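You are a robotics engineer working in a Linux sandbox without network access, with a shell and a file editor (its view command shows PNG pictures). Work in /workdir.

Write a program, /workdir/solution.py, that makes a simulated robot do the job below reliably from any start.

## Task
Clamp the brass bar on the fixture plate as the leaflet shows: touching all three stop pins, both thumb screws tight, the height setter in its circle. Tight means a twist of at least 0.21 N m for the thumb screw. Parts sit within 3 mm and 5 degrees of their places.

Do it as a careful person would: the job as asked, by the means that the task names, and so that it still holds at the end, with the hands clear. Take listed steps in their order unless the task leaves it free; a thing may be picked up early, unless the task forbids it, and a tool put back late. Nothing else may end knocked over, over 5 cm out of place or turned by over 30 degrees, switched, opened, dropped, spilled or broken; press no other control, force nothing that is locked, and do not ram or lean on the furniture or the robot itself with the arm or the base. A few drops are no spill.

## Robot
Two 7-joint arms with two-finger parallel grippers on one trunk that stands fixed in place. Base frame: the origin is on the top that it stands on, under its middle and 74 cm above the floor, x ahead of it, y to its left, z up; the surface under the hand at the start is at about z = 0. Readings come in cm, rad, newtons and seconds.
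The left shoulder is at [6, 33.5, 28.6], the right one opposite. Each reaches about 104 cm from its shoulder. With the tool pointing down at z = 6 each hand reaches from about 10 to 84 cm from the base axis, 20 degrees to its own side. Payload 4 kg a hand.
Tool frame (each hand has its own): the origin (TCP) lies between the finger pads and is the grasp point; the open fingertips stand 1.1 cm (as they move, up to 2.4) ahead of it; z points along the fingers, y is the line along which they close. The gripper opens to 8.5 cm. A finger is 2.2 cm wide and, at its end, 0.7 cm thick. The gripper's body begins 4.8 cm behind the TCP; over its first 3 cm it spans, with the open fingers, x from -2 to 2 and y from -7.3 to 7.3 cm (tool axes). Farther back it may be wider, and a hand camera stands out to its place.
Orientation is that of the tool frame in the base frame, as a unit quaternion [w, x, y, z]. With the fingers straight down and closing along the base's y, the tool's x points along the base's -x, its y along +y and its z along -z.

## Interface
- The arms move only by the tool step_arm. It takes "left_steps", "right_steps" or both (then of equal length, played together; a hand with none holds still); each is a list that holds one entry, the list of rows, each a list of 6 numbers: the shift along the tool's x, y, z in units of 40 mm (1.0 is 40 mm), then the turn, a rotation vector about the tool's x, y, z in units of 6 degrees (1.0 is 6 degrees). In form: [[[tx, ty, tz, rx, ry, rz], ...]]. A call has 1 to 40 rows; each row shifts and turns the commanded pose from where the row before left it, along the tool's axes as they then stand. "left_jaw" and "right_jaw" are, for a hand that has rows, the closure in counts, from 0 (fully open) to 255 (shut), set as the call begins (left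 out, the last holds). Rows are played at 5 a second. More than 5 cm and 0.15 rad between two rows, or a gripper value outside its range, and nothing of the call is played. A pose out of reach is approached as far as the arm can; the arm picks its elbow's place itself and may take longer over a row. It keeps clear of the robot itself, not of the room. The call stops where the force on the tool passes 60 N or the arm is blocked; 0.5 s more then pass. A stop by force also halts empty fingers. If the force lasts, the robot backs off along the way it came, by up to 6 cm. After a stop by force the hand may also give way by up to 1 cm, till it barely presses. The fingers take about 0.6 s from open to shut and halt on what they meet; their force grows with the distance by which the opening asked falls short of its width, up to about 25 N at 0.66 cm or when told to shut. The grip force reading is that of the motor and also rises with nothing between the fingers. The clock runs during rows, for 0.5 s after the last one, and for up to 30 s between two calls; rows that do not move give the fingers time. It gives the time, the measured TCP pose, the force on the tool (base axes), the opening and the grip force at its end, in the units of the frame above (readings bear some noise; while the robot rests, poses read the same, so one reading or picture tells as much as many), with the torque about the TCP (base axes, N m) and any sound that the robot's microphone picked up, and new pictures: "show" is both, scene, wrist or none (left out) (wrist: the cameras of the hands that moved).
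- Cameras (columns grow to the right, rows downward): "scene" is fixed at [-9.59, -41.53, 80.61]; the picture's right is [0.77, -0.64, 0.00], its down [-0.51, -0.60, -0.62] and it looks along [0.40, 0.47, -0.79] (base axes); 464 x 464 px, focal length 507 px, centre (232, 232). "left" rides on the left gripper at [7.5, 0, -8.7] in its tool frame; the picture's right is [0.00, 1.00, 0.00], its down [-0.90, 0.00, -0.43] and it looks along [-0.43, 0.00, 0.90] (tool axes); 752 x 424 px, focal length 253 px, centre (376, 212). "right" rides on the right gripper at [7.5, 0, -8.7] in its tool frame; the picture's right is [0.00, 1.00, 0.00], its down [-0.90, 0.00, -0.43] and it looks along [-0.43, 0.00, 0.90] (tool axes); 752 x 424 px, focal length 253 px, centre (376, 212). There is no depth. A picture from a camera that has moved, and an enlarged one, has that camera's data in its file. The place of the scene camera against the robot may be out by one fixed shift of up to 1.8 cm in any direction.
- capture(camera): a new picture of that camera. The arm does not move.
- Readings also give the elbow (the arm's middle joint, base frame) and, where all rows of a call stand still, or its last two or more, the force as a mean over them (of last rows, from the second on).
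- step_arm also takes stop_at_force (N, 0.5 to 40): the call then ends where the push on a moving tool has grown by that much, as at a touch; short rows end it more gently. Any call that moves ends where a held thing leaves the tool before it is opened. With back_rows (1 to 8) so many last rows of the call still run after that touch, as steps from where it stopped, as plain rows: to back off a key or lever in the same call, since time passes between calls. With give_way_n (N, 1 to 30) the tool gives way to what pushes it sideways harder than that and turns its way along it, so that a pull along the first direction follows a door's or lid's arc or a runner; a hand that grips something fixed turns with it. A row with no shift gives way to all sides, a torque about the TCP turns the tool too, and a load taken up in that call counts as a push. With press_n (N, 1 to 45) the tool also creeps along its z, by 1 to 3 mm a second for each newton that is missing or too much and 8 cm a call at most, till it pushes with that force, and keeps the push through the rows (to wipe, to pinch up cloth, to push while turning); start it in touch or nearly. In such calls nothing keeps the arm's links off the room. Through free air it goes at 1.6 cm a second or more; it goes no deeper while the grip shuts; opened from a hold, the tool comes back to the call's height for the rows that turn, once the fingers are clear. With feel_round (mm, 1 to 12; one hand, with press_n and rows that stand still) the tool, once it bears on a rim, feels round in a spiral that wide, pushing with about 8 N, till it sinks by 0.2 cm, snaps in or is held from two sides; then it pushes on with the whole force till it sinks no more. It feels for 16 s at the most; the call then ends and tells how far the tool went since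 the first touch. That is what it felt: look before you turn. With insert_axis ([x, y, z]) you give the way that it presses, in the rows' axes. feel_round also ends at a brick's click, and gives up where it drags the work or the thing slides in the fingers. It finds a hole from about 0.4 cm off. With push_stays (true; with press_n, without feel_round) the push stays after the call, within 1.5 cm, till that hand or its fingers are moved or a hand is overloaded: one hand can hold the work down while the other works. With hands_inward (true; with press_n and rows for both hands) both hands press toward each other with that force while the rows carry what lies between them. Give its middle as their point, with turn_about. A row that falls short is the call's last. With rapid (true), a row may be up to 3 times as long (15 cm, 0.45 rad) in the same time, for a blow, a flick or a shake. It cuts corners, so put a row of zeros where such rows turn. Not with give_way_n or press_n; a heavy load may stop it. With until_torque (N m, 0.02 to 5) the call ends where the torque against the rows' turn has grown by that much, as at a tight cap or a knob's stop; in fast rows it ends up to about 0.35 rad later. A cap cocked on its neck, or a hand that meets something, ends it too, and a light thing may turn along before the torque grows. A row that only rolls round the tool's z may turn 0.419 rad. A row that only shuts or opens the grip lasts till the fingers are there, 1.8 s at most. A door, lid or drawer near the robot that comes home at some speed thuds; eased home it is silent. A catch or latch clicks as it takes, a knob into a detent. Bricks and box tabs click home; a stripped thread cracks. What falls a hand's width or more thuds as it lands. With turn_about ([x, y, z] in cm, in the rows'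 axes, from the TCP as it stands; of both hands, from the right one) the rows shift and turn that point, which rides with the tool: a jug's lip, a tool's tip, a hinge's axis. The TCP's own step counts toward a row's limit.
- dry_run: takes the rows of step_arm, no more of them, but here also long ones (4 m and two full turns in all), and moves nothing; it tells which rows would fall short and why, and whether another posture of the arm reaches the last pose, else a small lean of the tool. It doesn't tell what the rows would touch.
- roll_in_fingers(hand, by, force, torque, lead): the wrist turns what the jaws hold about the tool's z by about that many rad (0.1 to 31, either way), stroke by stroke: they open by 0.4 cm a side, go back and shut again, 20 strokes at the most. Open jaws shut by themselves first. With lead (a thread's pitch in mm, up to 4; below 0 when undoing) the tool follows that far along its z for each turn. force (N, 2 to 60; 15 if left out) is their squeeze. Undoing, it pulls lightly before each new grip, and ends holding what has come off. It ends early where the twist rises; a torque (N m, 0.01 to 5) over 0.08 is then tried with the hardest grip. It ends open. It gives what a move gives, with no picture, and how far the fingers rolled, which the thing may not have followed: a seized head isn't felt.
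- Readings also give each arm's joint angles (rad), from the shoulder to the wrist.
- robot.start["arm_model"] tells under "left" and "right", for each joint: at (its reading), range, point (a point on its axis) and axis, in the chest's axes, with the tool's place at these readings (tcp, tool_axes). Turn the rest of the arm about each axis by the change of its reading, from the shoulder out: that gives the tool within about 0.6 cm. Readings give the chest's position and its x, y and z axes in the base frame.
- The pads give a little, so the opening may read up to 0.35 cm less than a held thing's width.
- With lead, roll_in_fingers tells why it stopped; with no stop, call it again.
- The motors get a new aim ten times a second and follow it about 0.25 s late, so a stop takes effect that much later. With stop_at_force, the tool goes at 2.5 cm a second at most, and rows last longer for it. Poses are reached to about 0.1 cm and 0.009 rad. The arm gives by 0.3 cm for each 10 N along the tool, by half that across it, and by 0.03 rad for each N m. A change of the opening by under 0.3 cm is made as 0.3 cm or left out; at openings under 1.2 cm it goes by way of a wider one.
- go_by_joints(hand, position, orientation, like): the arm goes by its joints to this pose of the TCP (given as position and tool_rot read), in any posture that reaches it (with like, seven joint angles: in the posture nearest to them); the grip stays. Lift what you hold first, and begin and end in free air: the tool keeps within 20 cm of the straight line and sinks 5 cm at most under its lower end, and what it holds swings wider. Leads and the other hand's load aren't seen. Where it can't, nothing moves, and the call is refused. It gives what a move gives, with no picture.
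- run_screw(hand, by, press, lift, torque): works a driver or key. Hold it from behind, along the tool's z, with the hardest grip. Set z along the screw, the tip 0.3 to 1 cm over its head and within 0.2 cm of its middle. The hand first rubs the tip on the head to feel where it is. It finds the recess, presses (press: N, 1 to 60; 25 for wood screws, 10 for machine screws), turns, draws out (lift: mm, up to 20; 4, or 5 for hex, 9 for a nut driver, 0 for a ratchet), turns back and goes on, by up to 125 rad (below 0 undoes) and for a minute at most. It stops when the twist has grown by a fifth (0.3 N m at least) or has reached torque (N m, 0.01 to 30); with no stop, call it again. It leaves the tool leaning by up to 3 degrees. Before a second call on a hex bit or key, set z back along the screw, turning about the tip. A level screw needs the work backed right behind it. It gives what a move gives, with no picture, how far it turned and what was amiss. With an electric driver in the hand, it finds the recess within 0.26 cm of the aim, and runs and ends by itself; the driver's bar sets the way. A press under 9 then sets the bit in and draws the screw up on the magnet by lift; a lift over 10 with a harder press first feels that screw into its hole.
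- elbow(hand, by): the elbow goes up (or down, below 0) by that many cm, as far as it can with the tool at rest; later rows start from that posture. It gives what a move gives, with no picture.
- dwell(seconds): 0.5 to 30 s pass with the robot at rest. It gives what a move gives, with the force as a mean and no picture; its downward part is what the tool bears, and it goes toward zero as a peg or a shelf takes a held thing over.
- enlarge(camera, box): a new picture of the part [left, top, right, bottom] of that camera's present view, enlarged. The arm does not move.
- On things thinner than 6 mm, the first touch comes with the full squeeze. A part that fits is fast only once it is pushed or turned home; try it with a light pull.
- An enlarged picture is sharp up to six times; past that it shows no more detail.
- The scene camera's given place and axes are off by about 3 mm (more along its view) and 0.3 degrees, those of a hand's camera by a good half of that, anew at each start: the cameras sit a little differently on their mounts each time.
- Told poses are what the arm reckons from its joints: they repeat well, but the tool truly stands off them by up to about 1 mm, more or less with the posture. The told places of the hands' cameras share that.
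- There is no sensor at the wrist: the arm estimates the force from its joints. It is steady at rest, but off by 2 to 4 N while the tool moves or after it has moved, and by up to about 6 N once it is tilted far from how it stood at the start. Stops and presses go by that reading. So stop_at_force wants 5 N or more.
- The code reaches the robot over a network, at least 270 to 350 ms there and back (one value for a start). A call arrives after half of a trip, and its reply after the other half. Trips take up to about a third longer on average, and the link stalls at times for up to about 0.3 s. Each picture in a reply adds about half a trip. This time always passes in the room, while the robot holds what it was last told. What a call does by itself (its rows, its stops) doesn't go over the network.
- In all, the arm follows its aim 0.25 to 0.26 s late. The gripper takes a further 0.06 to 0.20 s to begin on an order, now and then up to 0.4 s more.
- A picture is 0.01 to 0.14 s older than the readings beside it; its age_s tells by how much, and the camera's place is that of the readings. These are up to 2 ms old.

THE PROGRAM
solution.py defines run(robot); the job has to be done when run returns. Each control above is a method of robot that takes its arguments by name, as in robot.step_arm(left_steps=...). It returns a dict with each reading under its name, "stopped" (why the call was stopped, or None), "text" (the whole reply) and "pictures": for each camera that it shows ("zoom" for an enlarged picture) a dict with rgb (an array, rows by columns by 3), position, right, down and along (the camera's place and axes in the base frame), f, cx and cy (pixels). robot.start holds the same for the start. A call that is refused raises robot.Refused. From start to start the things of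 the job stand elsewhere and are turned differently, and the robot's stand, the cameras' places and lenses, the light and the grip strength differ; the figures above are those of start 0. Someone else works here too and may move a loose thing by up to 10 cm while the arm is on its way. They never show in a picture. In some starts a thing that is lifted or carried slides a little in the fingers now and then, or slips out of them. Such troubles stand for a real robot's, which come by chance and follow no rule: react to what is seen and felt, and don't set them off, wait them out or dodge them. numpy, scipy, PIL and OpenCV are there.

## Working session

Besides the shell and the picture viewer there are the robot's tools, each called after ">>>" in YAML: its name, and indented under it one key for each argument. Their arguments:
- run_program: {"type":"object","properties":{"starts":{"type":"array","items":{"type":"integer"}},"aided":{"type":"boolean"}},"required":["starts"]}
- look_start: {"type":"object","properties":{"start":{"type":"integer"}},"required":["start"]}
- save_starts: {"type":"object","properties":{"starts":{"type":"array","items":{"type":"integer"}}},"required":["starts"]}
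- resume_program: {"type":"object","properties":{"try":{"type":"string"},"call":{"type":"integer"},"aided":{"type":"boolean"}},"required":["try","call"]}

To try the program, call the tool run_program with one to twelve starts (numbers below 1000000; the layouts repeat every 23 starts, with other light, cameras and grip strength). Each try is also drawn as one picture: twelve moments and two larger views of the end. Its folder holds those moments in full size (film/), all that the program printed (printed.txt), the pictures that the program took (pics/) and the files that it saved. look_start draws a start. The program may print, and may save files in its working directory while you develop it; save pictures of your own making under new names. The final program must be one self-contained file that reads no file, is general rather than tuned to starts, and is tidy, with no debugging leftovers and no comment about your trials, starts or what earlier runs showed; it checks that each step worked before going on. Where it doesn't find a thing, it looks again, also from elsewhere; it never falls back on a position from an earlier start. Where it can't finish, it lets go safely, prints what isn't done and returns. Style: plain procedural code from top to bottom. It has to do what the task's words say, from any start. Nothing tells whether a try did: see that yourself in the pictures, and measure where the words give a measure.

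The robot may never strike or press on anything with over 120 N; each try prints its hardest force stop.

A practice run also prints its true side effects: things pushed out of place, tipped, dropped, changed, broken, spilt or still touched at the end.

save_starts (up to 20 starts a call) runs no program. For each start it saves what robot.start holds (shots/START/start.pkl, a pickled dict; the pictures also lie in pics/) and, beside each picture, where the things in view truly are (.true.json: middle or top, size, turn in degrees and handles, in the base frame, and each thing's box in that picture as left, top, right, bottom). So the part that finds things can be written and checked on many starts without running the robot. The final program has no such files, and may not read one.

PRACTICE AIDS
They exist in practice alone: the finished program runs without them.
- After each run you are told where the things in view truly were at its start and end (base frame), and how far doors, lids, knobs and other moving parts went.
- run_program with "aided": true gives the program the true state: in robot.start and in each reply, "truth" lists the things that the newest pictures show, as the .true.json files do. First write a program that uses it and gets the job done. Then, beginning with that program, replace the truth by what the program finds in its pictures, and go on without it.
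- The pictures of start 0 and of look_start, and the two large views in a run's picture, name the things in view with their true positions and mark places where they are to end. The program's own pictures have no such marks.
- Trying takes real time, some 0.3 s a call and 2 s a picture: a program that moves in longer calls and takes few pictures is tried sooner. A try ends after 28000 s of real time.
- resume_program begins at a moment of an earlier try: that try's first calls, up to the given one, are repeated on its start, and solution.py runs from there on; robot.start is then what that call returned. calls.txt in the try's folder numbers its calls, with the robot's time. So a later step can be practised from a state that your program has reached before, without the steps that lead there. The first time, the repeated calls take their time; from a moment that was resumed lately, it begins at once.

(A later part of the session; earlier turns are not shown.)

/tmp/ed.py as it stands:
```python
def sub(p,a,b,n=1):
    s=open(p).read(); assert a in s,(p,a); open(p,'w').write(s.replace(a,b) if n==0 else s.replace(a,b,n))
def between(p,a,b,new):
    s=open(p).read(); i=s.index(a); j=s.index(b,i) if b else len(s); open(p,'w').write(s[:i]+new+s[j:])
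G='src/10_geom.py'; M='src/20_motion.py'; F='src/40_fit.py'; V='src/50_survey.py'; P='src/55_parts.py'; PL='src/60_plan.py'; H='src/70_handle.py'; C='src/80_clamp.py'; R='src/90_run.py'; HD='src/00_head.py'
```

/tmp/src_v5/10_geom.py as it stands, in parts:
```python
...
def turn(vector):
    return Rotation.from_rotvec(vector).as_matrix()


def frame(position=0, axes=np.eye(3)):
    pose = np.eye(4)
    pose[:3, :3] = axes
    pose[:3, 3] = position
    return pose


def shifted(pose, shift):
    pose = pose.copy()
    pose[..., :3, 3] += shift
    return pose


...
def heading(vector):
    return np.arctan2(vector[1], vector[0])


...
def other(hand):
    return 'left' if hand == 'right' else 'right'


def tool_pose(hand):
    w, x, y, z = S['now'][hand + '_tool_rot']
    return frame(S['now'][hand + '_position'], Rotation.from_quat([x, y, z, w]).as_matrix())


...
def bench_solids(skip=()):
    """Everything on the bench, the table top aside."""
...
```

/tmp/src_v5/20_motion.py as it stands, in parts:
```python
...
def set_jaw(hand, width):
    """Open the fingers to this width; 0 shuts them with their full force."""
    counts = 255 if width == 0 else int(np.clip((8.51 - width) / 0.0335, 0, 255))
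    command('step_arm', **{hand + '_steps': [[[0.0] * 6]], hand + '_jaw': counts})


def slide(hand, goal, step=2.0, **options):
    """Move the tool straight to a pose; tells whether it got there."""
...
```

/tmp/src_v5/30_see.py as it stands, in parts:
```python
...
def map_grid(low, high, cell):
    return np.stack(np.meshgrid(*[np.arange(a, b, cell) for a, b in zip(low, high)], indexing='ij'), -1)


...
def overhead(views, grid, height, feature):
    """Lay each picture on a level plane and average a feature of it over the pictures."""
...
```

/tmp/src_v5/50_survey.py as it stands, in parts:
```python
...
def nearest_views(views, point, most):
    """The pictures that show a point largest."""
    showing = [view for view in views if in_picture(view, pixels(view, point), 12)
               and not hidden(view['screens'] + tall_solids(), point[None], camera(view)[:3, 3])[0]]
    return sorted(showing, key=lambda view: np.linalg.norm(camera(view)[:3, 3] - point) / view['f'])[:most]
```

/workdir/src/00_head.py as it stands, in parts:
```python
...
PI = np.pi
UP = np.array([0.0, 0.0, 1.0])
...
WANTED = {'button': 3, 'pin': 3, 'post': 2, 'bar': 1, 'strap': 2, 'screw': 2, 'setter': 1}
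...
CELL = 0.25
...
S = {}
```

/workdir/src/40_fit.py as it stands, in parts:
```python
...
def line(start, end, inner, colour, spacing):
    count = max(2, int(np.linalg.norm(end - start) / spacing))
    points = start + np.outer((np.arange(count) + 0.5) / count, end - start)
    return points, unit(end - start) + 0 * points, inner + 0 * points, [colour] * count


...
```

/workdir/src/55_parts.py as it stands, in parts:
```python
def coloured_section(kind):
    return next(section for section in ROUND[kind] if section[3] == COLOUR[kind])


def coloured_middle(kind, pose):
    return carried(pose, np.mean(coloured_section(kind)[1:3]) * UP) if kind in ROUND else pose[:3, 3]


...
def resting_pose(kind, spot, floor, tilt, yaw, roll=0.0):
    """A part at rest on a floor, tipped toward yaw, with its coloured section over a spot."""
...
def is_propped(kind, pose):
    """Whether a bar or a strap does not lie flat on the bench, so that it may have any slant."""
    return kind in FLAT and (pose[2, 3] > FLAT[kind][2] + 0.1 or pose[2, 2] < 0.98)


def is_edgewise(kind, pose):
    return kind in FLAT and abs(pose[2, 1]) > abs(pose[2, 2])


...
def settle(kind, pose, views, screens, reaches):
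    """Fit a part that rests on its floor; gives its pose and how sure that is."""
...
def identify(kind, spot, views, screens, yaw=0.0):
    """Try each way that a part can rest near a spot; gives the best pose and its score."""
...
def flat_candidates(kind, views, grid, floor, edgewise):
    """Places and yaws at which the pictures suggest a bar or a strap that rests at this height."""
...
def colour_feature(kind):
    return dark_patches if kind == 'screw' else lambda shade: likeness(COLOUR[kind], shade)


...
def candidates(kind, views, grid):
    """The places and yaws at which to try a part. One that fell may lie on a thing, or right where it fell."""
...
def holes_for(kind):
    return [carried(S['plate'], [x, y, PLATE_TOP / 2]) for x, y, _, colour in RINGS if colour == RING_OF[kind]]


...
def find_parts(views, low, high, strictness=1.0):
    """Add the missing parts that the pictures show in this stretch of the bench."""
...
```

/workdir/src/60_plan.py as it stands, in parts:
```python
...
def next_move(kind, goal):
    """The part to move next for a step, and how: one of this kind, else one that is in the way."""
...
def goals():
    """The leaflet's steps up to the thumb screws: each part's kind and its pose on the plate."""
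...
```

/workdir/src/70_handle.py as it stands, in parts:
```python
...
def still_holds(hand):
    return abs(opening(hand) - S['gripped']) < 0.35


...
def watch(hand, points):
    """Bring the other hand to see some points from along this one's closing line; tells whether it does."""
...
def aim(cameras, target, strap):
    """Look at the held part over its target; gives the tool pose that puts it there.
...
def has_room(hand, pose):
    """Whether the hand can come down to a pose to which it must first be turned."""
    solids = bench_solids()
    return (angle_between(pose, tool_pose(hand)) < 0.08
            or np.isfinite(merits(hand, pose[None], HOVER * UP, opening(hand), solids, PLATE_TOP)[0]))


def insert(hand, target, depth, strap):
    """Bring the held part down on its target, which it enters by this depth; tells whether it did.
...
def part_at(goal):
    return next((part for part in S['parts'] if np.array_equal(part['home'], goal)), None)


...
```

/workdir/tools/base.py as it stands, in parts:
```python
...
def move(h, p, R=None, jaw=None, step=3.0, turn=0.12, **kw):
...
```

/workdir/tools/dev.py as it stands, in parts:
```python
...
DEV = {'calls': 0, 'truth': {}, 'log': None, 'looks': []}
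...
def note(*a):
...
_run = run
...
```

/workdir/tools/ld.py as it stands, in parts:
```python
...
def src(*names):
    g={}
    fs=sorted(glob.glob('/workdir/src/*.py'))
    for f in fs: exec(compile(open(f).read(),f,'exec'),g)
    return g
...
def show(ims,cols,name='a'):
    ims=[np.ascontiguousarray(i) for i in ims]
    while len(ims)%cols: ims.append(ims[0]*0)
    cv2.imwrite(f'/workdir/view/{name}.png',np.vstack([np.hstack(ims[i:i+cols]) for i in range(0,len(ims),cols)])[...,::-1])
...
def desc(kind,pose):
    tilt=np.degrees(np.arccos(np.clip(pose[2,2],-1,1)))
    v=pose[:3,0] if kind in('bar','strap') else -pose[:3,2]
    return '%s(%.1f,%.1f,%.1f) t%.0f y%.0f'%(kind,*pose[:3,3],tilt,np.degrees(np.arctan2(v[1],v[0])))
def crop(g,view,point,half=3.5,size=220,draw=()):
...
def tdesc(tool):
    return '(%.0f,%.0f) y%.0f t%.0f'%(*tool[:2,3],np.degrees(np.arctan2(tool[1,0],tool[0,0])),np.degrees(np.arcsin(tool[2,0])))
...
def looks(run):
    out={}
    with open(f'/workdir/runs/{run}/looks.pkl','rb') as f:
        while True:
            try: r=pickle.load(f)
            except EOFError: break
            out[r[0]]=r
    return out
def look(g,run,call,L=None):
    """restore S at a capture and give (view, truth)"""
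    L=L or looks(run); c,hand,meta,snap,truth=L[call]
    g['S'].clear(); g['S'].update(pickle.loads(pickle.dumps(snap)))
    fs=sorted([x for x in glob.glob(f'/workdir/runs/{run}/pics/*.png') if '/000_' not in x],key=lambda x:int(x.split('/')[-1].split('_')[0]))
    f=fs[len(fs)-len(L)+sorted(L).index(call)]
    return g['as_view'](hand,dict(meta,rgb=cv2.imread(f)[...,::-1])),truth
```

```bash
cd /workdir && cat > /tmp/u22.py <<'E'
import sys,time; sys.path.insert(0,'tools')
from ld import *
g=src(); g['note']=lambda *a:None; globals().update(g)
run='030_start90'; L=looks(run)
cs=[k for k in sorted(L) if k>668][:2]
views=[look(g,run,k,L)[0] for k in cs]; S['lost']={'setter':np.array([31.85,12.36,0])}
grid=map_grid((14,-6),(50,30),CELL)
print([np.round(s,1) for s,_ in candidates('setter',views,grid)])
best=max((settle('setter',frame([32,9.4,5.6],turn(y*UP)@turn([0,np.radians(100),0])),views,bench_solids(),(0.5,0.4,0.3,0.2,0.15,0.12)) for y in np.arange(12)*PI/6),key=lambda x:x[1])
print(desc('s',best[0]),best[1],coloured_middle('setter',best[0]))
print([(desc('s',p),s) for p,s in [identify('setter',coloured_middle('setter',best[0]),views,bench_solids())]])
ims=[crop(g,v,[32,9.4,5.6],4,300,[('setter',best[0])]) for v in views]
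run='030_start92'; L=looks(run)
cs=[k for k in sorted(L) if k>288][:2]
views=[look(g,run,k,L)[0] for k in cs]; S['lost']={'strap':np.array([24,13.8,0])}
grid=map_grid((6,-4),(42,32),CELL)
print([(np.round(s,1),round(np.degrees(y))) for s,y in flat_candidates('strap',views,grid,0,True)])
p=resting_pose('strap',[14.1,12.3],0,0,np.radians(89),PI/2)
print([ (len(nearest_views(views,p[:3,3],4)),desc('strap',a),b) for a,b in [settle('strap',p,views,bench_solids(),(0.5,0.4,0.3,0.2,0.15,0.12))]])
ims+=[crop(g,v,p[:3,3],6,300,[('strap',p)]) for v in views]
show(ims,4)
cs=[k for k in sorted(L) if k>=cs[-1]+1]; print(cs)
import re
for l in open(f'runs/{run}/log.txt').read().splitlines()[-14:]: print(l[:120])
g['note']=lambda *a:print('  ',a[1],[desc("",p)+" %.2f"%s for p,s in sorted(a[2],key=lambda x:-x[1])[:6]]) if a[0]=='tries' else None
views=[look(g,run,k,L)[0] for k in cs[:14]]; S['lost']={'strap':np.array([24,13.8,0])}; t0=time.time()
find_parts(views,*S['bench']); print(time.time()-t0)
E
python3 /tmp/u22.py
```

```text
[array([31.2,  9. ,  2.4]), array([34.5,  9.8,  5.8]), array([31.2, 12.2,  5.8]), array([31.8, 12.4,  0. ])]
s(31.9,9.3,5.6) t100 y91 0.4665526535935824 [31.86130608  9.9446236   5.72160665]
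[('s(31.9,9.3,5.7) t100 y91', np.float64(0.4703233244887612))]
[(array([14. , 12.5,  2.4]), -90), (array([14.2, 14.8,  2.4]), -95), (array([14. , 10.2,  2.4]), -95), (array([24.5, 20. ,  2.4]), 165), (array([33.5, -0.5,  2.4]), -95)]
[(1, 'strap(13.7,12.3,0.8) t101 y89', np.float64(0.0))]
[295, 297, 299, 301, 303, 305, 307, 311, 313, 315, 317, 319, 321, 323, 327, 329, 331, 333, 335, 337, 339, 343, 345, 347, 349, 351, 353, 355, 359, 361, 363, 365, 367, 369, 371, 375, 377, 379, 381, 383, 385, 387, 390, 392, 395, 397]
 288  656.1 look round [24.14 13.78 0.00]
 292  664.0 tries strap [[(14.52,12.28,0.60 t0 y-89) 0.17] [(18.88,3.68,0.60 t0 y-78) 0.16] [(23.76,20.24,0.60 t0 y157) 
 292  664.0 look again strap 1
 323  759.2 tries strap [[(-10.35,5.10,0.60 t0 y-90) 0.21] [(-10.51,2.80,0.60 t0 y-87) 0.13] [(-10.29,56.71,0.60 t0 y-90
 323  759.2 look again strap 2
 355  864.1 tries strap [[(-10.29,45.25,0.60 t0 y-90) 0.17] [(-10.57,5.04,0.60 t0 y-90) 0.16] [(-10.27,49.92,0.60 t0 y90
 355  864.1 look again strap 3
 387  968.8 tries strap [[(-10.25,55.97,0.60 t0 y90) 0.14] [(-10.50,27.17,0.60 t0 y-90) 0.16] [(-10.52,6.69,0.60 t0 y-90
 393  994.9 inspect strap (26.03,-3.49,3.76 t20 y-107) 2 [[(26.26,-3.25,3.98 t11 y88) 0.10] [(26.19,-4.02,4.18 t22 y86) 
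 393  994.9 forget strap (26.03,-3.49,3.76 t20 y-107)
 393  994.9 look round [26.03 -3.49 0.00]
 397 1003.5 tries strap [[(37.21,-6.10,0.60 t0 y-16) 0.19] [(14.13,11.13,0.60 t0 y-90) 0.23] [(8.62,-11.16,0.60 t0 y-107
 397 1003.5 avoided right (26.01,-2.57,4.99 t165 y90)
cpu 94
   strap ['(14.0,12.4,1.3) t100 y179 0.34', '(-8.5,6.2,0.6) t0 y-45 0.26', '(-8.0,56.0,0.6) t0 y-12 0.23', '(-8.0,46.9,0.6) t0 y-11 0.22', '(-10.4,5.1,0.6) t0 y-8 0.21', '(24.5,19.8,0.6) t0 y26 0.20']
11.595966815948486
```

View /workdir/view/a.png

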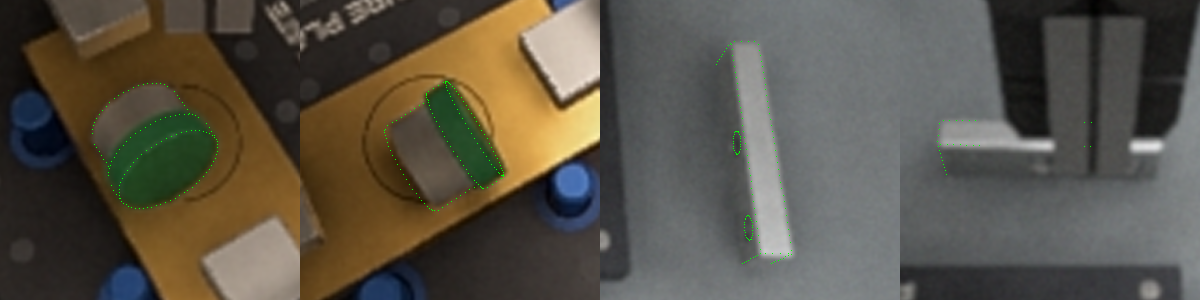

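```bash
cd /workdir && cat > /tmp/e26.py <<'E'
exec(open('/tmp/ed.py').read())
between(P,"    heights = {'screw': (1.5, 3.7)","    for ring in holes_for(kind)","""    usual = {'screw': (1.5, 3.7), 'setter': (0.3, 2.4, 4.6)}.get(kind, (0.8, 1.8, 3.4))
    heights = usual + ({'screw': (5.8,), 'setter': (1.5, 3.5, 5.7)}.get(kind, ()) if kind in S['lost'] else ())
    radius, blobs = coloured_section(kind)[0], []
    off = np.linalg.norm(map_grid((-2, -2), (2.01, 2.01), CELL), axis=2)
    for height in heights:
        rim_only = kind == 'setter' and height in usual
        kernel = np.exp(-((off - radius) / 0.35) ** 2 if rim_only else -(off / radius / 0.7) ** 2)
        layer = overhead(views, grid, height, colour_feature(kind))[0][..., 0]
        blobs.append(cv2.filter2D(layer, -1, kernel / kernel.sum()))
    blobs = np.stack(blobs)
""")
E
python3 /tmp/e26.py; (K=setter timeout 570 python3 /tmp/u20.py 030_start9{0,4,7,8} 029_start83 > /tmp/o1 2>&1 & timeout 300 python3 /tmp/t4.py 3 4 > /tmp/o2 2>&1; wait); cat /tmp/o1 /tmp/o2 | grep -v "^   ->" | cut -c1-170
cat > /tmp/u23.py <<'E'
import sys,time; sys.path.insert(0,'tools')
from ld import *
import re
g=src(); g['note']=lambda *a:None; globals().update(g)
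for run,kind in [x.split(':') for x in sys.argv[1:]]:
    run='030_start'+run
    L=looks(run); lines=open(f'runs/{run}/log.txt').read().splitlines()
    i=[i for i,l in enumerate(lines) if 'TESTDROP '+kind in l][0]; c=int(lines[i].split()[0])
    lr=next(x for x in lines[i:] if 'look round' in x); place=np.array([float(x) for x in re.findall(r'-?\d+\.\d+',lr.split('round')[1])])
    views=[look(g,run,k,L)[0] for k in [k for k in sorted(L) if k>c][:2]]; S['lost']={kind:place}
    find_parts(views,place[:2]-18,place[:2]+18); part=S['parts'][-1]
    goal=[gl for k,gl in goals() if k==kind and not part_at(gl)][0]
    print(run,desc(part['kind'],part['pose']))
    for n in range(4):
        t0=time.time(); p,m=next_move(kind,goal)
        if m is None: print('   no move'); break
        print('   ',p['kind'],p is part,m['hand'],'pick',tdesc(m['pick']),'z%.2f'%m['pick'][2,3],'w%.2f'%m['width'],'place',tdesc(m['place']),'z%.2f'%m['place'][2,3],desc(p['kind'],m['target']),'final' if m['final'] else '','cramped' if m['cramped'] else '','%.0fs'%(time.time()-t0),flush=True)
        if m['final']: break
        p['pose']=m['target'] if not is_edgewise(p['kind'],m['target']) else resting_pose(p['kind'],m['target'][:2,3],0,0,heading(m['target'][:3,0]))
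E
(timeout 400 python3 /tmp/u23.py 90:setter 91:strap 93:strap 94:strap > /tmp/o1 2>&1 & timeout 400 python3 /tmp/u23.py 99:bar 95:strap 96:strap 95:bar > /tmp/o2 2>&1; wait); cat /tmp/o1 /tmp/o2
```

```text
030_start90 668 setter [31.85 12.36  0.  ] [([32.0, 9.4, 5.6], 100, -180.0)]
   setter ['(31.9,9.3,5.7) t100 y91 0.47']
030_start94 492 setter [32.21  0.15  0.  ] [([32.2, 0.1, 5.2], 0, -46.0)]
   setter ['(32.3,0.1,5.2) t0 y-176 0.24', '(32.3,0.1,5.2) t0 y122 0.24']
030_start97 682 setter [32.66  7.08  0.  ] [([32.6, 7.0, 5.2], 0, 51.0)]
   setter ['(32.8,7.0,5.2) t0 y155 0.22', '(34.3,7.6,3.5) t100 y-155 0.11']
030_start98 557 setter [30.49 -1.27  0.  ] [([30.5, -1.4, 5.2], 0, -93.0)]
   setter ['(30.5,-1.4,5.2) t0 y-168 0.13', '(30.5,-1.4,5.2) t0 y-176 0.12']
029_start83 567 setter [ 32.62 -21.65   0.  ] [([32.7, -21.7, 5.2], 0, 21.0)]
   setter ['(32.7,-21.7,5.2) t0 y-4 0.29', '(34.3,-21.2,3.5) t100 y-154 0.10']
3 49s but 51/08 pin 48/13 pos 28/00 bar 37/00 str 47/10 scr 19/00 set 20/00 
4 75s but 48/05 pin 39/11 pos 28/00 bar 49/00 str 46/14 scr 24/00 set 22/00 
030_start90 setter(31.9,9.3,5.7) t100 y91
    setter True right pick (32,8) y-89 t-40 z7.02 w2.60 place (16,2) y120 t60 z2.37 setter(15.0,3.0,1.0) t0 y-180   0s
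    setter True left pick (15,3) y-30 t0 z3.20 w2.60 place (31,9) y-60 t0 z7.42 setter(31.0,9.1,5.2) t0 y3 final  0s
030_start91 strap(36.2,-13.6,3.4) t84 y-157
    strap True right pick (37,-13) y23 t0 z4.64 w1.43 place (16,-2) y45 t1 z2.68 strap(15.0,-3.0,1.2) t90 y-135   0s
    strap True right pick (15,-3) y45 t0 z2.67 w2.40 place (31,-15) y90 t0 z6.81 strap(31.0,-13.9,4.7) t0 y-90 final  0s
030_start93 strap(29.2,7.9,3.1) t87 y-41
    strap True left pick (27,10) y-41 t0 z4.70 w1.32 place (17,1) y-135 t0 z2.77 strap(15.0,-1.0,1.2) t90 y-135   0s
    strap True left pick (15,-1) y45 t0 z2.67 w2.40 place (31,8) y-90 t-0 z6.87 strap(31.0,6.9,4.8) t0 y90 final  0s
030_start94 strap(31.2,-9.3,2.8) t8 y-15
    strap True left pick (34,-10) y-15 t0 z4.64 w2.54 place (31,-12) y-90 t1 z6.66 strap(31.0,-8.9,4.8) t0 y-90 final  0s
030_start99 bar(32.5,-8.6,4.1) t28 y-94
    bar True right pick (33,-9) y86 t0 z5.36 w4.99 place (31,-11) y90 t-4 z4.83 bar(30.9,-11.1,3.6) t0 y-90 final  0s
030_start95 strap(36.6,-7.0,1.2) t91 y-135
    strap True right pick (35,-8) y45 t0 z2.70 w1.25 place (16,2) y135 t1 z2.71 strap(15.0,3.0,1.2) t90 y-45   1s
    strap True right pick (15,3) y-45 t0 z2.67 w2.40 place (31,0) y-90 t0 z6.85 strap(31.0,1.1,4.8) t0 y-90 final  0s
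030_start96 strap(28.1,5.5,3.0) t76 y-102
    strap True right pick (29,8) y78 t0 z4.72 w1.73 place (17,1) y45 t-2 z2.80 strap(15.0,-1.0,1.2) t90 y-135   0s
    strap True right pick (15,-1) y45 t0 z2.67 w2.40 place (31,8) y-90 t-0 z6.90 strap(31.0,7.0,4.8) t0 y90 final  0s
030_start95 bar(30.0,3.9,3.3) t7 y-86
    bar True right pick (30,3) y94 t0 z4.34 w5.06 place (31,8) y90 t-6 z4.71 bar(31.0,9.0,3.6) t0 y-90 final  0s
```

```bash
cd /workdir && cat > /tmp/e27.py <<'E'
exec(open('/tmp/ed.py').read())
between(H,"def insert(","        above = shifted",'''def insert(hand, target, depth, strap):
    """Bring the held part down on its target, which it enters by this depth; tells whether it did.

    The other hand watches a screw, a part that lay askew and one that has missed once. A screw goes
    into its strap first and draws that into line.
    """
    cameras, hover = [hand], tool_pose(hand)
    first_watched = 0 if strap is not None or is_propped(S['held']['kind'], S['held']['pose']) else 1
    way_down = target[:3, 3] + np.outer((0.5, 2, 4) if strap is None else (0.5, 2, 4, 6), UP)
    for attempt in range(4):
        if attempt == first_watched and slide(hand, hover, 1.0) and watch(hand, way_down):
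            cameras.append(other(hand))
        if attempt <= first_watched:
            pose = aim(cameras, target, strap)
        if pose is None or not still_holds(hand) or not has_room(hand, pose):
            break
''')
E
python3 /tmp/e27.py; sed -n '/^def insert/,/^def sighted_pose/p' src/70_handle.py; cat > /tmp/stress.py <<'E'


_install, _sink = install, sink
def sink(hand, pose, allowed, may_feel):
    kind = S['held']['kind']
    if DEV['miss'].get(kind, 0) > 0:
        DEV['miss'][kind] -= 1
        a = DEV['rng'].uniform(0, 2 * PI)
        pose = shifted(pose, 0.45 * np.array([np.cos(a), np.sin(a), 0]))
        note('TESTMISS', kind)
    return _sink(hand, pose, allowed, may_feel)
def install(part, move):
    rng, plan_ = DEV['rng'], DEV['drops']
    if plan_.get(part['kind'], 0) > 0 and rng.random() < (0.7 if WANTED[part['kind']] > 1 else 1):
        plan_[part['kind']] -= 1
        hand = move['hand']
        r = 3.5 if part['kind'] == 'setter' else 2.5
        off = np.array([*rng.uniform(-r, r, 2), rng.uniform(-2.0, 1.0)])
        slide(hand, shifted(tool_pose(hand), off), 1.0, stop_at_force=8)
        set_jaw(hand, move['open'] + 1); slide(hand, shifted(tool_pose(hand), 3 * UP)); set_jaw(hand, 0)
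        note('TESTDROP', part['kind'], off)
        return False
    return _install(part, move)
def dev_main(robot):
    rng = DEV['rng'] = np.random.default_rng(int(abs(robot.start['left_position'][0]) * 100 + abs(robot.start['right_position'][1]) * 1000))
    DEV['drops'] = {'strap': 1, 'setter': 1, rng.choice(['bar', 'bar', 'screw']): 1}
    DEV['miss'] = {rng.choice(['button', 'pin', 'post']): 1, 'strap': 1}
    _run(robot)
E
./build.sh dev /tmp/stress.py
```

```text
def insert(hand, target, depth, strap):
    """Bring the held part down on its target, which it enters by this depth; tells whether it did.

    The other hand watches a screw, a part that lay askew and one that has missed once. A screw goes
    into its strap first and draws that into line.
    """
    cameras, hover = [hand], tool_pose(hand)
    first_watched = 0 if strap is not None or is_propped(S['held']['kind'], S['held']['pose']) else 1
    way_down = target[:3, 3] + np.outer((0.5, 2, 4) if strap is None else (0.5, 2, 4, 6), UP)
    for attempt in range(4):
        if attempt == first_watched and slide(hand, hover, 1.0) and watch(hand, way_down):
            cameras.append(other(hand))
        if attempt <= first_watched:
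            pose = aim(cameras, target, strap)
        if pose is None or not still_holds(hand) or not has_room(hand, pose):
            break
        above = shifted(pose, (depth + 0.7) * UP)
        if not slide(hand, above, 0.5, stop_at_force=10) and tool_pose(hand)[2, 3] > above[2, 3]:
            slide(hand, shifted(tool_pose(hand), 0.7 * UP))
        pose = aim(cameras, target, strap) if still_holds(hand) else None
        if pose is None or not has_room(hand, pose):
            break
        slide(hand, shifted(pose, (tool_pose(hand) - pose)[2, 3] * UP))
        if strap is None:
            if sink(hand, pose, max(depth - 0.35, 0.45), depth > 0 and attempt > 1):
                return True
        elif sink(hand, shifted(pose, (depth - 1.2) * UP), 0.5, attempt > 1):
            slide(hand, shifted(tool_pose(hand), -strap_swing(strap)), 0.1)
            if sink(hand, shifted(tool_pose(hand), (pose - tool_pose(hand))[2, 3] * UP), 0.6, False):
                strap['pose'] = strap['home']
                return True
    return False


def sighted_pose(hand, part, target):
2170 solution.py
```

>>> run_program:
  starts: [90,91,92,93,95,96,99,100,101,102]
  aided: true

```text
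start 90: the program ran to its end; ended at 1632 s after 578 calls; force stops 0; side effects: none; picture: runs/031_start90/film.png
truly, at the start (base frame, cm): rest button middle [34.8, 24.7, 1.1], turned 118.0 degrees; stop pin middle [11.7, 38.8, 1.8], turned 176.0 degrees; rest button middle [40.3, 12.0, 1.1], turned -150.0 degrees; stop pin middle [21.6, 36.5, 1.8], turned -25.0 degrees; rest button middle [43.7, 26.0, 1.1], turned -140.0 degrees; stop pin middle [16.9, 23.8, 1.8], turned -123.0 degrees; brass bar middle [50.5, -27.7, 0.6], turned -179.0 degrees; clamp strap middle [45.1, 19.0, 0.6], turned -41.0 degrees; heel post middle [50.8, 37.3, 2.1], turned -27.0 degrees; clamp strap middle [46.7, 5.4, 0.6], turned -45.0 degrees; height setter middle [21.5, -22.5, 1.0], turned 129.0 degrees; thumb screw middle [32.0, -9.3, 1.6], turned 175.0 degrees; thumb screw middle [47.0, -12.1, 1.6], turned 173.0 degrees; speed knob middle [39.5, 68.5, 0.9], turned -90.0 degrees; fan middle [39.5, 77.0, 1.4], turned -90.0 degrees; clamping leaflet middle [62.9, 12.7, 13.3], turned -89.0 degrees
truly, at the end (base frame, cm): stop pin middle [29.5, 14.7, 2.3], turned -135.0 degrees; stop pin middle [34.1, 6.0, 2.3], turned -11.0 degrees; stop pin middle [34.2, 12.0, 2.3], turned 180.0 degrees; brass bar middle [31.1, 9.1, 3.6], turned -90.0 degrees; heel post middle [31.0, -2.0, 2.9], turned 96.0 degrees; clamp strap middle [31.0, 16.9, 4.8], turned 90.0 degrees; heel post middle [31.0, 20.0, 2.9], turned -88.0 degrees; clamp strap middle [31.0, 1.1, 4.8], turned -90.0 degrees; height setter middle [31.1, 9.1, 5.2], turned 157.0 degrees; thumb screw middle [31.0, 1.4, 4.5], turned -127.0 degrees; thumb screw middle [31.0, 16.6, 4.5], turned -117.0 degrees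; speed knob middle [39.5, 68.5, 0.9], turned -90.0 degrees; cover middle [29.0, 71.5, 0.8], turned -90.0 degrees; fan middle [39.5, 77.0, 1.4], turned -90.0 degrees
Done.

start 91: the program ran to its end; ended at 1379 s after 531 calls; force stops 0; side effects: none; picture: runs/031_start91/film.png
truly, at the start (base frame, cm): rest button middle [16.8, 2.4, 1.1], turned -163.0 degrees; stop pin middle [42.5, 17.3, 1.8], turned 135.0 degrees; rest button middle [41.9, 12.2, 1.1], turned 77.0 degrees; stop pin middle [15.0, 8.1, 1.8], turned -57.0 degrees; rest button middle [23.0, 1.6, 1.1], turned 56.0 degrees; stop pin middle [38.4, -13.7, 1.8], turned -166.0 degrees; brass bar middle [11.7, -6.1, 0.6], turned -124.0 degrees; heel post middle [31.2, 10.0, 2.1], turned 133.0 degrees; clamp strap middle [43.6, -20.4, 0.6], turned 104.0 degrees; heel post middle [43.0, -6.8, 2.1], turned -35.0 degrees; clamp strap middle [28.2, -45.9, 0.6], turned 180.0 degrees; height setter middle [29.9, -24.0, 1.0], turned 84.0 degrees; thumb screw middle [21.4, -31.5, 1.6], turned -89.0 degrees; thumb screw middle [45.9, -30.8, 1.6], turned -61.0 degrees; clamping leaflet middle [60.6, -10.1, 13.3], turned -94.0 degrees
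truly, at the end (base frame, cm): stop pin middle [29.5, -0.3, 2.3], turned -135.0 degrees; stop pin middle [34.1, -3.0, 2.3], turned -45.0 degrees; stop pin middle [34.1, -9.0, 2.3], turned -152.0 degrees; brass bar middle [31.0, -5.9, 3.6], turned -90.0 degrees; heel post middle [31.0, -17.0, 2.9], turned 58.0 degrees; clamp strap middle [31.0, 1.9, 4.8], turned 90.0 degrees; heel post middle [31.0, 5.0, 2.9], turned -34.0 degrees; clamp strap middle [31.1, -13.8, 4.8], turned -91.0 degrees; height setter middle [31.1, -6.0, 5.2], turned 116.0 degrees; thumb screw middle [31.0, -13.6, 4.5], turned 40.0 degrees; thumb screw middle [31.0, 1.6, 4.5], turned 23.0 degrees; cover middle [29.0, 56.5, 0.8], turned -90.0 degrees; speed knob middle [39.5, 53.5, 0.9], turned -90.0 degrees
Done.

start 92: the program ran to its end; ended at 2608 s after 984 calls; force stops 0; side effects: none; picture: runs/031_start92/film.png
truly, at the start (base frame, cm): rest button middle [18.8, 21.4, 1.1], turned 131.0 degrees; stop pin middle [15.9, 7.4, 1.8], turned 129.0 degrees; rest button middle [35.8, 4.4, 0.7], turned 79.0 degrees; stop pin middle [35.9, 14.6, 1.8], turned 34.0 degrees; rest button middle [40.9, 9.9, 1.1], turned 30.0 degrees; stop pin middle [40.0, 16.9, 1.8], turned 1.0 degrees; brass bar middle [22.3, -18.2, 0.6], turned -97.0 degrees; heel post middle [32.2, 18.6, 2.1], turned -118.0 degrees; clamp strap middle [12.5, 1.1, 0.6], turned 44.0 degrees; heel post middle [35.8, 0.5, 2.1], turned 142.0 degrees; clamp strap middle [38.2, -18.5, 0.6], turned 23.0 degrees; height setter middle [8.5, -21.8, 1.0], turned 27.0 degrees; thumb screw middle [37.6, -6.1, 1.6], turned 140.0 degrees; thumb screw middle [8.3, -9.8, 1.6], turned 72.0 degrees; clamping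 leaflet middle [55.9, 6.6, 13.3], turned -96.0 degrees
truly, at the end (base frame, cm): stop pin middle [29.2, 7.0, 2.3], turned -1.0 degrees; stop pin middle [29.2, 1.0, 2.3], turned 135.0 degrees; stop pin middle [24.5, 9.7, 2.3], turned 67.0 degrees; brass bar middle [26.1, 4.1, 3.6], turned -90.0 degrees; heel post middle [26.0, -7.0, 2.9], turned -178.0 degrees; clamp strap middle [26.0, -3.9, 4.8], turned -90.0 degrees; heel post middle [26.0, 15.0, 2.9], turned 157.0 degrees; clamp strap middle [26.0, 11.9, 4.8], turned 91.0 degrees; height setter middle [26.6, 4.3, 5.2], turned 86.0 degrees; thumb screw middle [26.0, -3.6, 4.5], turned -132.0 degrees; thumb screw middle [26.0, 11.6, 4.5], turned 8.0 degrees; speed knob middle [34.5, 63.5, 0.9], turned -90.0 degrees; cover middle [24.0, 66.5, 0.8], turned -90.0 degrees; fan middle [34.5, 72.0, 1.4], turned -90.0 degrees
Not done: 1 x setter not fitted.

start 93: the program ran to its end; ended at 1504 s after 561 calls; force stops 0; side effects: none; picture: runs/031_start93/film.png
truly, at the start (base frame, cm): stop pin middle [17.0, 11.5, 1.8], turned 163.0 degrees; rest button middle [19.1, 4.9, 1.1], turned -20.0 degrees; stop pin middle [42.3, 13.9, 1.8], turned -101.0 degrees; rest button middle [46.6, 9.7, 1.1], turned -127.0 degrees; stop pin middle [20.4, 14.8, 1.8], turned 28.0 degrees; brass bar middle [7.8, -19.3, 0.6], turned 147.0 degrees; heel post middle [27.5, 29.2, 3.1], turned 179.0 degrees; clamp strap middle [39.5, -44.2, 0.6], turned -102.0 degrees; heel post middle [47.4, 15.1, 2.1], turned 139.0 degrees; clamp strap middle [25.0, -20.0, 0.6], turned 173.0 degrees; height setter middle [41.5, -10.6, 1.0], turned -142.0 degrees; thumb screw middle [39.3, -21.6, 1.6], turned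 -44.0 degrees; thumb screw middle [28.2, -27.9, 1.6], turned -112.0 degrees; clamping leaflet middle [61.5, 1.3, 13.3], turned -92.0 degrees
truly, at the end (base frame, cm): stop pin middle [29.5, 4.6, 2.3], turned 60.0 degrees; stop pin middle [34.2, 2.0, 2.3], turned -23.0 degrees; stop pin middle [34.2, -4.0, 2.3], turned 45.0 degrees; brass bar middle [31.1, -0.9, 3.6], turned 90.0 degrees; heel post middle [31.0, -12.0, 2.9], turned 148.0 degrees; clamp strap middle [31.0, -8.9, 4.8], turned -90.0 degrees; clamp strap middle [31.0, 6.9, 4.8], turned 91.0 degrees; height setter middle [31.1, -0.9, 5.2], turned 176.0 degrees; thumb screw middle [31.0, 6.6, 4.5], turned 40.0 degrees; thumb screw middle [31.0, -8.6, 4.5], turned 10.0 degrees; cover middle [29.0, 61.5, 0.8], turned -90.0 degrees
Done.

start 95: the program ran to its end; ended at 2536 s after 943 calls; force stops 0; side effects: none; picture: runs/031_start95/film.png
truly, at the start (base frame, cm): rest button middle [42.8, 16.4, 1.1], turned -124.0 degrees; stop pin middle [20.3, 10.8, 1.8], turned 101.0 degrees; rest button middle [20.1, 41.6, 1.1], turned -176.0 degrees; stop pin middle [42.9, 46.7, 1.8], turned -136.0 degrees; rest button middle [9.7, 26.3, 1.1], turned 60.0 degrees; stop pin middle [37.5, 25.4, 1.8], turned 146.0 degrees; brass bar middle [13.4, 9.3, 0.6], turned -78.0 degrees; heel post middle [21.5, 24.4, 2.1], turned 85.0 degrees; clamp strap middle [54.9, -16.1, 0.6], turned 0.0 degrees; heel post middle [42.4, 40.6, 2.1], turned -59.0 degrees; clamp strap middle [42.0, -12.2, 0.6], turned 174.0 degrees; height setter middle [16.2, -7.6, 1.0], turned -179.0 degrees; thumb screw middle [31.2, -12.8, 1.6], turned -64.0 degrees; thumb screw middle [14.7, -16.7, 1.6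], turned -40.0 degrees; clamping leaflet middle [59.2, 11.7, 13.3], turned -90.0 degrees; speed knob middle [39.5, 68.5, 0.9], turned -90.0 degrees
truly, at the end (base frame, cm): stop pin middle [34.2, 12.0, 2.3], turned 89.0 degrees; stop pin middle [29.5, 14.7, 2.3], turned -135.0 degrees; stop pin middle [34.1, 6.0, 2.3], turned 166.0 degrees; brass bar middle [31.1, 9.1, 3.6], turned -90.0 degrees; clamp strap middle [30.9, 16.9, 4.8], turned 90.0 degrees; heel post middle [31.0, -2.0, 2.9], turned -149.0 degrees; clamp strap middle [31.0, 1.0, 4.8], turned -90.0 degrees; height setter middle [31.1, 9.0, 5.2], turned -101.0 degrees; thumb screw middle [31.0, 16.6, 4.5], turned -122.0 degrees; thumb screw middle [31.0, 1.4, 4.5], turned -116.0 degrees; speed knob middle [39.5, 68.5, 0.9], turned -90.0 degrees; cover middle [29.0, 71.5, 0.8], turned -90.0 degrees
Done.

start 96: the program ran to its end; ended at 855 s after 375 calls; force stops 0; side effects: none; picture: runs/031_start96/film.png
truly, at the start (base frame, cm): rest button middle [19.3, 9.5, 1.1], turned -41.0 degrees; rest button middle [46.4, 18.3, 1.1], turned 72.0 degrees; stop pin middle [22.0, 40.0, 1.8], turned 97.0 degrees; rest button middle [47.0, 24.0, 1.1], turned -78.0 degrees; stop pin middle [26.4, 15.6, 1.8], turned 169.0 degrees; brass bar middle [16.7, -26.9, 0.6], turned 91.0 degrees; heel post middle [33.1, 18.8, 3.1], turned -61.0 degrees; clamp strap middle [44.3, 5.9, 0.6], turned 72.0 degrees; heel post middle [21.5, 23.7, 2.1], turned 21.0 degrees; clamp strap middle [40.4, -44.1, 0.6], turned 117.0 degrees; height setter middle [41.3, -24.8, 1.0], turned 116.0 degrees; thumb screw middle [23.0, -41.7, 1.6], turned -73.0 degrees; thumb screw middle [40.4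, -13.0, 1.1], turned 13.0 degrees; clamping leaflet middle [59.6, -4.6, 13.3], turned -91.0 degrees
truly, at the end (base frame, cm): rest button middle [32.3, 2.2, 1.9], turned -40.0 degrees; stop pin middle [34.2, 2.0, 2.3], turned -147.0 degrees; rest button middle [31.0, -4.5, 1.9], turned -95.0 degrees; stop pin middle [29.5, 4.7, 2.3], turned 52.0 degrees; rest button middle [29.7, 2.2, 1.9], turned -92.0 degrees; stop pin middle [34.1, -4.0, 2.3], turned -177.0 degrees; brass bar middle [31.1, -0.9, 3.6], turned 90.0 degrees; heel post middle [31.0, 10.0, 2.9], turned -46.0 degrees; clamp strap middle [30.9, -8.9, 4.8], turned -90.0 degrees; heel post middle [31.0, -12.0, 2.9], turned -10.0 degrees; clamp strap middle [22.1, 8.1, 0.6], turned 84.0 degrees; height setter middle [41.3, -24.8, 1.0], turned 116.0 degrees; thumb screw middle [23.0, -41.7, 1.6], turned -73.0 degrees; thumb screw middle [40.4, -13.0, 1.1], turned 13.0 degrees; speed knob middle [39.5, 58.5, 0.9], turned -90.0 degrees; cover middle [29.0, 61.5, 0.8], turned -90.0 degrees
Not done: 1 x strap not fitted; 2 x screw not fitted; 1 x setter not fitted; the thumb screws are not tightened.

start 99: the program ran to its end; ended at 1783 s after 685 calls; force stops 0; side effects: none; picture: runs/031_start99/film.png
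truly, at the start (base frame, cm): rest button middle [45.7, 16.4, 1.1], turned 110.0 degrees; stop pin middle [5.1, 9.4, 1.8], turned 60.0 degrees; rest button middle [14.7, 9.8, 1.1], turned 143.0 degrees; stop pin middle [21.8, 8.5, 0.6], turned -66.0 degrees; rest button middle [20.4, -0.6, 1.1], turned -111.0 degrees; stop pin middle [50.1, 25.9, 1.8], turned 167.0 degrees; brass bar middle [30.1, -52.8, 0.6], turned -3.0 degrees; heel post middle [33.6, 4.5, 2.1], turned 36.0 degrees; clamp strap middle [27.4, -29.2, 0.6], turned -17.0 degrees; heel post middle [12.3, 19.3, 2.1], turned 116.0 degrees; clamp strap middle [44.8, -31.5, 0.6], turned 59.0 degrees; height setter middle [14.3, -36.3, 1.0], turned -40.0 degrees; thumb screw middle [47.8, -44.6, 1.6], turned -37.0 degrees; thumb screw middle [37.6, -35.8, 1.6], turned -95.0 degrees; clamping leaflet middle [61.5, -10.2, 13.3], turned -86.0 degrees
truly, at the end (base frame, cm): stop pin middle [34.2, -14.0, 2.3], turned 45.0 degrees; stop pin middle [29.5, -5.4, 2.3], turned 129.0 degrees; stop pin middle [34.1, -8.0, 2.3], turned 169.0 degrees; brass bar middle [31.1, -10.9, 3.6], turned 90.0 degrees; heel post middle [31.0, -22.0, 2.9], turned 7.0 degrees; clamp strap middle [31.0, -19.0, 4.8], turned -89.0 degrees; heel post middle [31.0, 0.0, 2.9], turned 102.0 degrees; clamp strap middle [30.9, -3.1, 4.8], turned 89.0 degrees; height setter middle [31.2, -11.0, 5.2], turned 33.0 degrees; thumb screw middle [31.0, -3.4, 4.5], turned 26.0 degrees; thumb screw middle [31.0, -18.6, 4.5], turned 24.0 degrees; cover middle [29.0, 51.5, 0.8], turned -90.0 degrees
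Done.

start 100: the program ran to its end; ended at 1776 s after 648 calls; force stops 0; side effects: none; picture: runs/031_start100/film.png
truly, at the start (base frame, cm): rest button middle [9.4, 17.7, 1.1], turned -45.0 degrees; stop pin middle [10.1, 9.9, 1.8], turned -126.0 degrees; rest button middle [13.7, -1.9, 1.1], turned -177.0 degrees; stop pin middle [47.1, 15.1, 1.8], turned 150.0 degrees; rest button middle [19.0, -12.1, 1.1], turned 119.0 degrees; stop pin middle [16.6, 24.6, 1.8], turned 172.0 degrees; brass bar middle [22.7, -46.3, 0.6], turned -79.0 degrees; heel post middle [49.2, 0.9, 2.1], turned 155.0 degrees; clamp strap middle [48.3, -49.9, 0.6], turned -82.0 degrees; heel post middle [49.2, 10.7, 2.1], turned -30.0 degrees; clamp strap middle [42.3, -24.6, 0.6], turned -122.0 degrees; height setter middle [12.3, -10.1, 1.0], turned 112.0 degrees; thumb screw middle [17.1, -33.1, 1.6], turned -73.0 degrees; thumb screw middle [32.4, -32.4, 1.6], turned 13.0 degrees; clamping leaflet middle [62.2, -16.3, 13.3], turned -91.0 degrees
truly, at the end (base frame, cm): stop pin middle [29.5, -5.3, 2.3], turned 131.0 degrees; stop pin middle [51.2, -15.7, 0.6], turned 169.0 degrees; stop pin middle [34.1, -14.0, 2.3], turned -93.0 degrees; brass bar middle [31.2, -11.0, 3.6], turned 87.0 degrees; heel post middle [31.0, 0.0, 2.9], turned 154.0 degrees; clamp strap middle [30.9, -18.9, 4.8], turned -89.0 degrees; heel post middle [31.0, -22.0, 2.9], turned -32.0 degrees; clamp strap middle [31.0, -3.2, 4.8], turned 90.0 degrees; height setter middle [31.1, -11.0, 5.2], turned 172.0 degrees; thumb screw middle [31.0, -18.6, 4.5], turned 25.0 degrees; thumb screw middle [31.0, -3.4, 4.5], turned 9.0 degrees; cover middle [29.0, 51.5, 0.8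], turned -90.0 degrees; speed knob middle [39.5, 48.5, 0.9], turned -90.0 degrees; fan middle [39.5, 57.0, 1.4], turned -90.0 degrees
Done.

start 101: the program ran to its end; ended at 1370 s after 537 calls; force stops 0; side effects: none; picture: runs/031_start101/film.png
truly, at the start (base frame, cm): rest button middle [27.5, 5.3, 1.1], turned -118.0 degrees; stop pin middle [41.6, 15.3, 1.8], turned 89.0 degrees; rest button middle [37.5, -10.0, 1.1], turned -62.0 degrees; stop pin middle [34.0, 1.9, 1.8], turned -130.0 degrees; rest button middle [31.4, -18.8, 1.1], turned 168.0 degrees; stop pin middle [9.2, -19.2, 1.8], turned 48.0 degrees; brass bar middle [17.7, -30.8, 0.6], turned -172.0 degrees; heel post middle [24.2, -14.0, 2.9], turned 40.0 degrees; clamp strap middle [-4.4, -42.6, 0.6], turned -86.0 degrees; heel post middle [23.0, 24.7, 2.1], turned -123.0 degrees; clamp strap middle [34.9, -24.5, 0.6], turned -19.0 degrees; height setter middle [33.5, -50.6, 1.0], turned 30.0 degrees; thumb screw middle [8.6, -13.6, 1.6], turned 5.0 degrees; thumb screw middle [21.7, -53.6, 1.6], turned -46.0 degrees; clamping leaflet middle [52.0, -9.5, 13.3], turned -93.0 degrees
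truly, at the end (base frame, cm): stop pin middle [24.2, -14.0, 2.3], turned 90.0 degrees; stop pin middle [24.2, -8.0, 2.3], turned -175.0 degrees; stop pin middle [19.5, -5.4, 2.3], turned -56.0 degrees; brass bar middle [21.1, -10.9, 3.6], turned 90.0 degrees; heel post middle [21.0, 0.0, 2.9], turned 26.0 degrees; clamp strap middle [21.0, -3.0, 4.8], turned 90.0 degrees; heel post middle [21.0, -22.0, 2.9], turned 132.0 degrees; clamp strap middle [20.8, -18.9, 4.8], turned -86.0 degrees; height setter middle [33.5, -50.6, 1.0], turned 30.0 degrees; thumb screw middle [1.0, -20.1, 1.1], turned 4.0 degrees; thumb screw middle [20.9, -18.6, 5.1], turned 1.0 degrees; speed knob middle [29.5, 48.5, 0.9], turned -90.0 degrees; fan middle [29.5, 57.0, 1.4], turned -90.0 degrees; cover middle [19.0, 51.5, 0.8], turned -90.0 degrees; controller leaflet middle [48.4, 75.0, 13.3], turned -90.0 degrees
Not done: 1 x screw not fitted; 1 x setter not fitted; the thumb screws are not tightened.

start 102: the program ran to its end; ended at 1939 s after 690 calls; force stops 0; side effects: none; picture: runs/031_start102/film.png
truly, at the start (base frame, cm): stop pin middle [39.8, 13.2, 0.6], turned -103.0 degrees; rest button middle [26.7, 43.2, 1.1], turned 30.0 degrees; stop pin middle [40.8, 21.8, 1.8], turned -28.0 degrees; rest button middle [20.3, 2.4, 1.1], turned -159.0 degrees; stop pin middle [44.6, 17.0, 0.6], turned 115.0 degrees; brass bar middle [19.6, -23.0, 0.6], turned -151.0 degrees; heel post middle [32.6, 50.6, 2.1], turned -82.0 degrees; clamp strap middle [17.3, -4.8, 0.6], turned -32.0 degrees; heel post middle [20.4, 18.6, 2.1], turned -2.0 degrees; clamp strap middle [34.1, -32.5, 0.6], turned -156.0 degrees; height setter middle [29.8,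 -16.7, 1.0], turned 126.0 degrees; thumb screw middle [39.8, -3.3, 1.6], turned -124.0 degrees; thumb screw middle [44.6, -16.4, 1.6], turned -104.0 degrees; clamping leaflet middle [56.7, 11.7, 13.3], turned -91.0 degrees
truly, at the end (base frame, cm): stop pin middle [34.2, 6.0, 2.3], turned 67.0 degrees; stop pin middle [34.1, 12.0, 2.3], turned 15.0 degrees; stop pin middle [29.5, 14.7, 2.3], turned 146.0 degrees; brass bar middle [31.1, 9.1, 3.6], turned -90.0 degrees; heel post middle [31.0, -2.0, 2.9], turned -127.0 degrees; clamp strap middle [31.0, 1.1, 4.8], turned -90.0 degrees; heel post middle [31.0, 20.0, 2.9], turned -2.0 degrees; clamp strap middle [31.1, 16.9, 4.8], turned 90.0 degrees; height setter middle [31.1, 9.1, 5.2], turned 92.0 degrees; thumb screw middle [31.0, 16.6, 4.5], turned 40.0 degrees; thumb screw middle [31.0, 1.4, 4.5], turned -139.0 degrees; speed knob middle [39.5, 68.5, 0.9], turned -90.0 degrees; cover middle [29.0, 71.5, 0.8], turned -90.0 degrees; fan middle [39.5, 77.0, 1.4], turned -90.0 degrees
Done.
```

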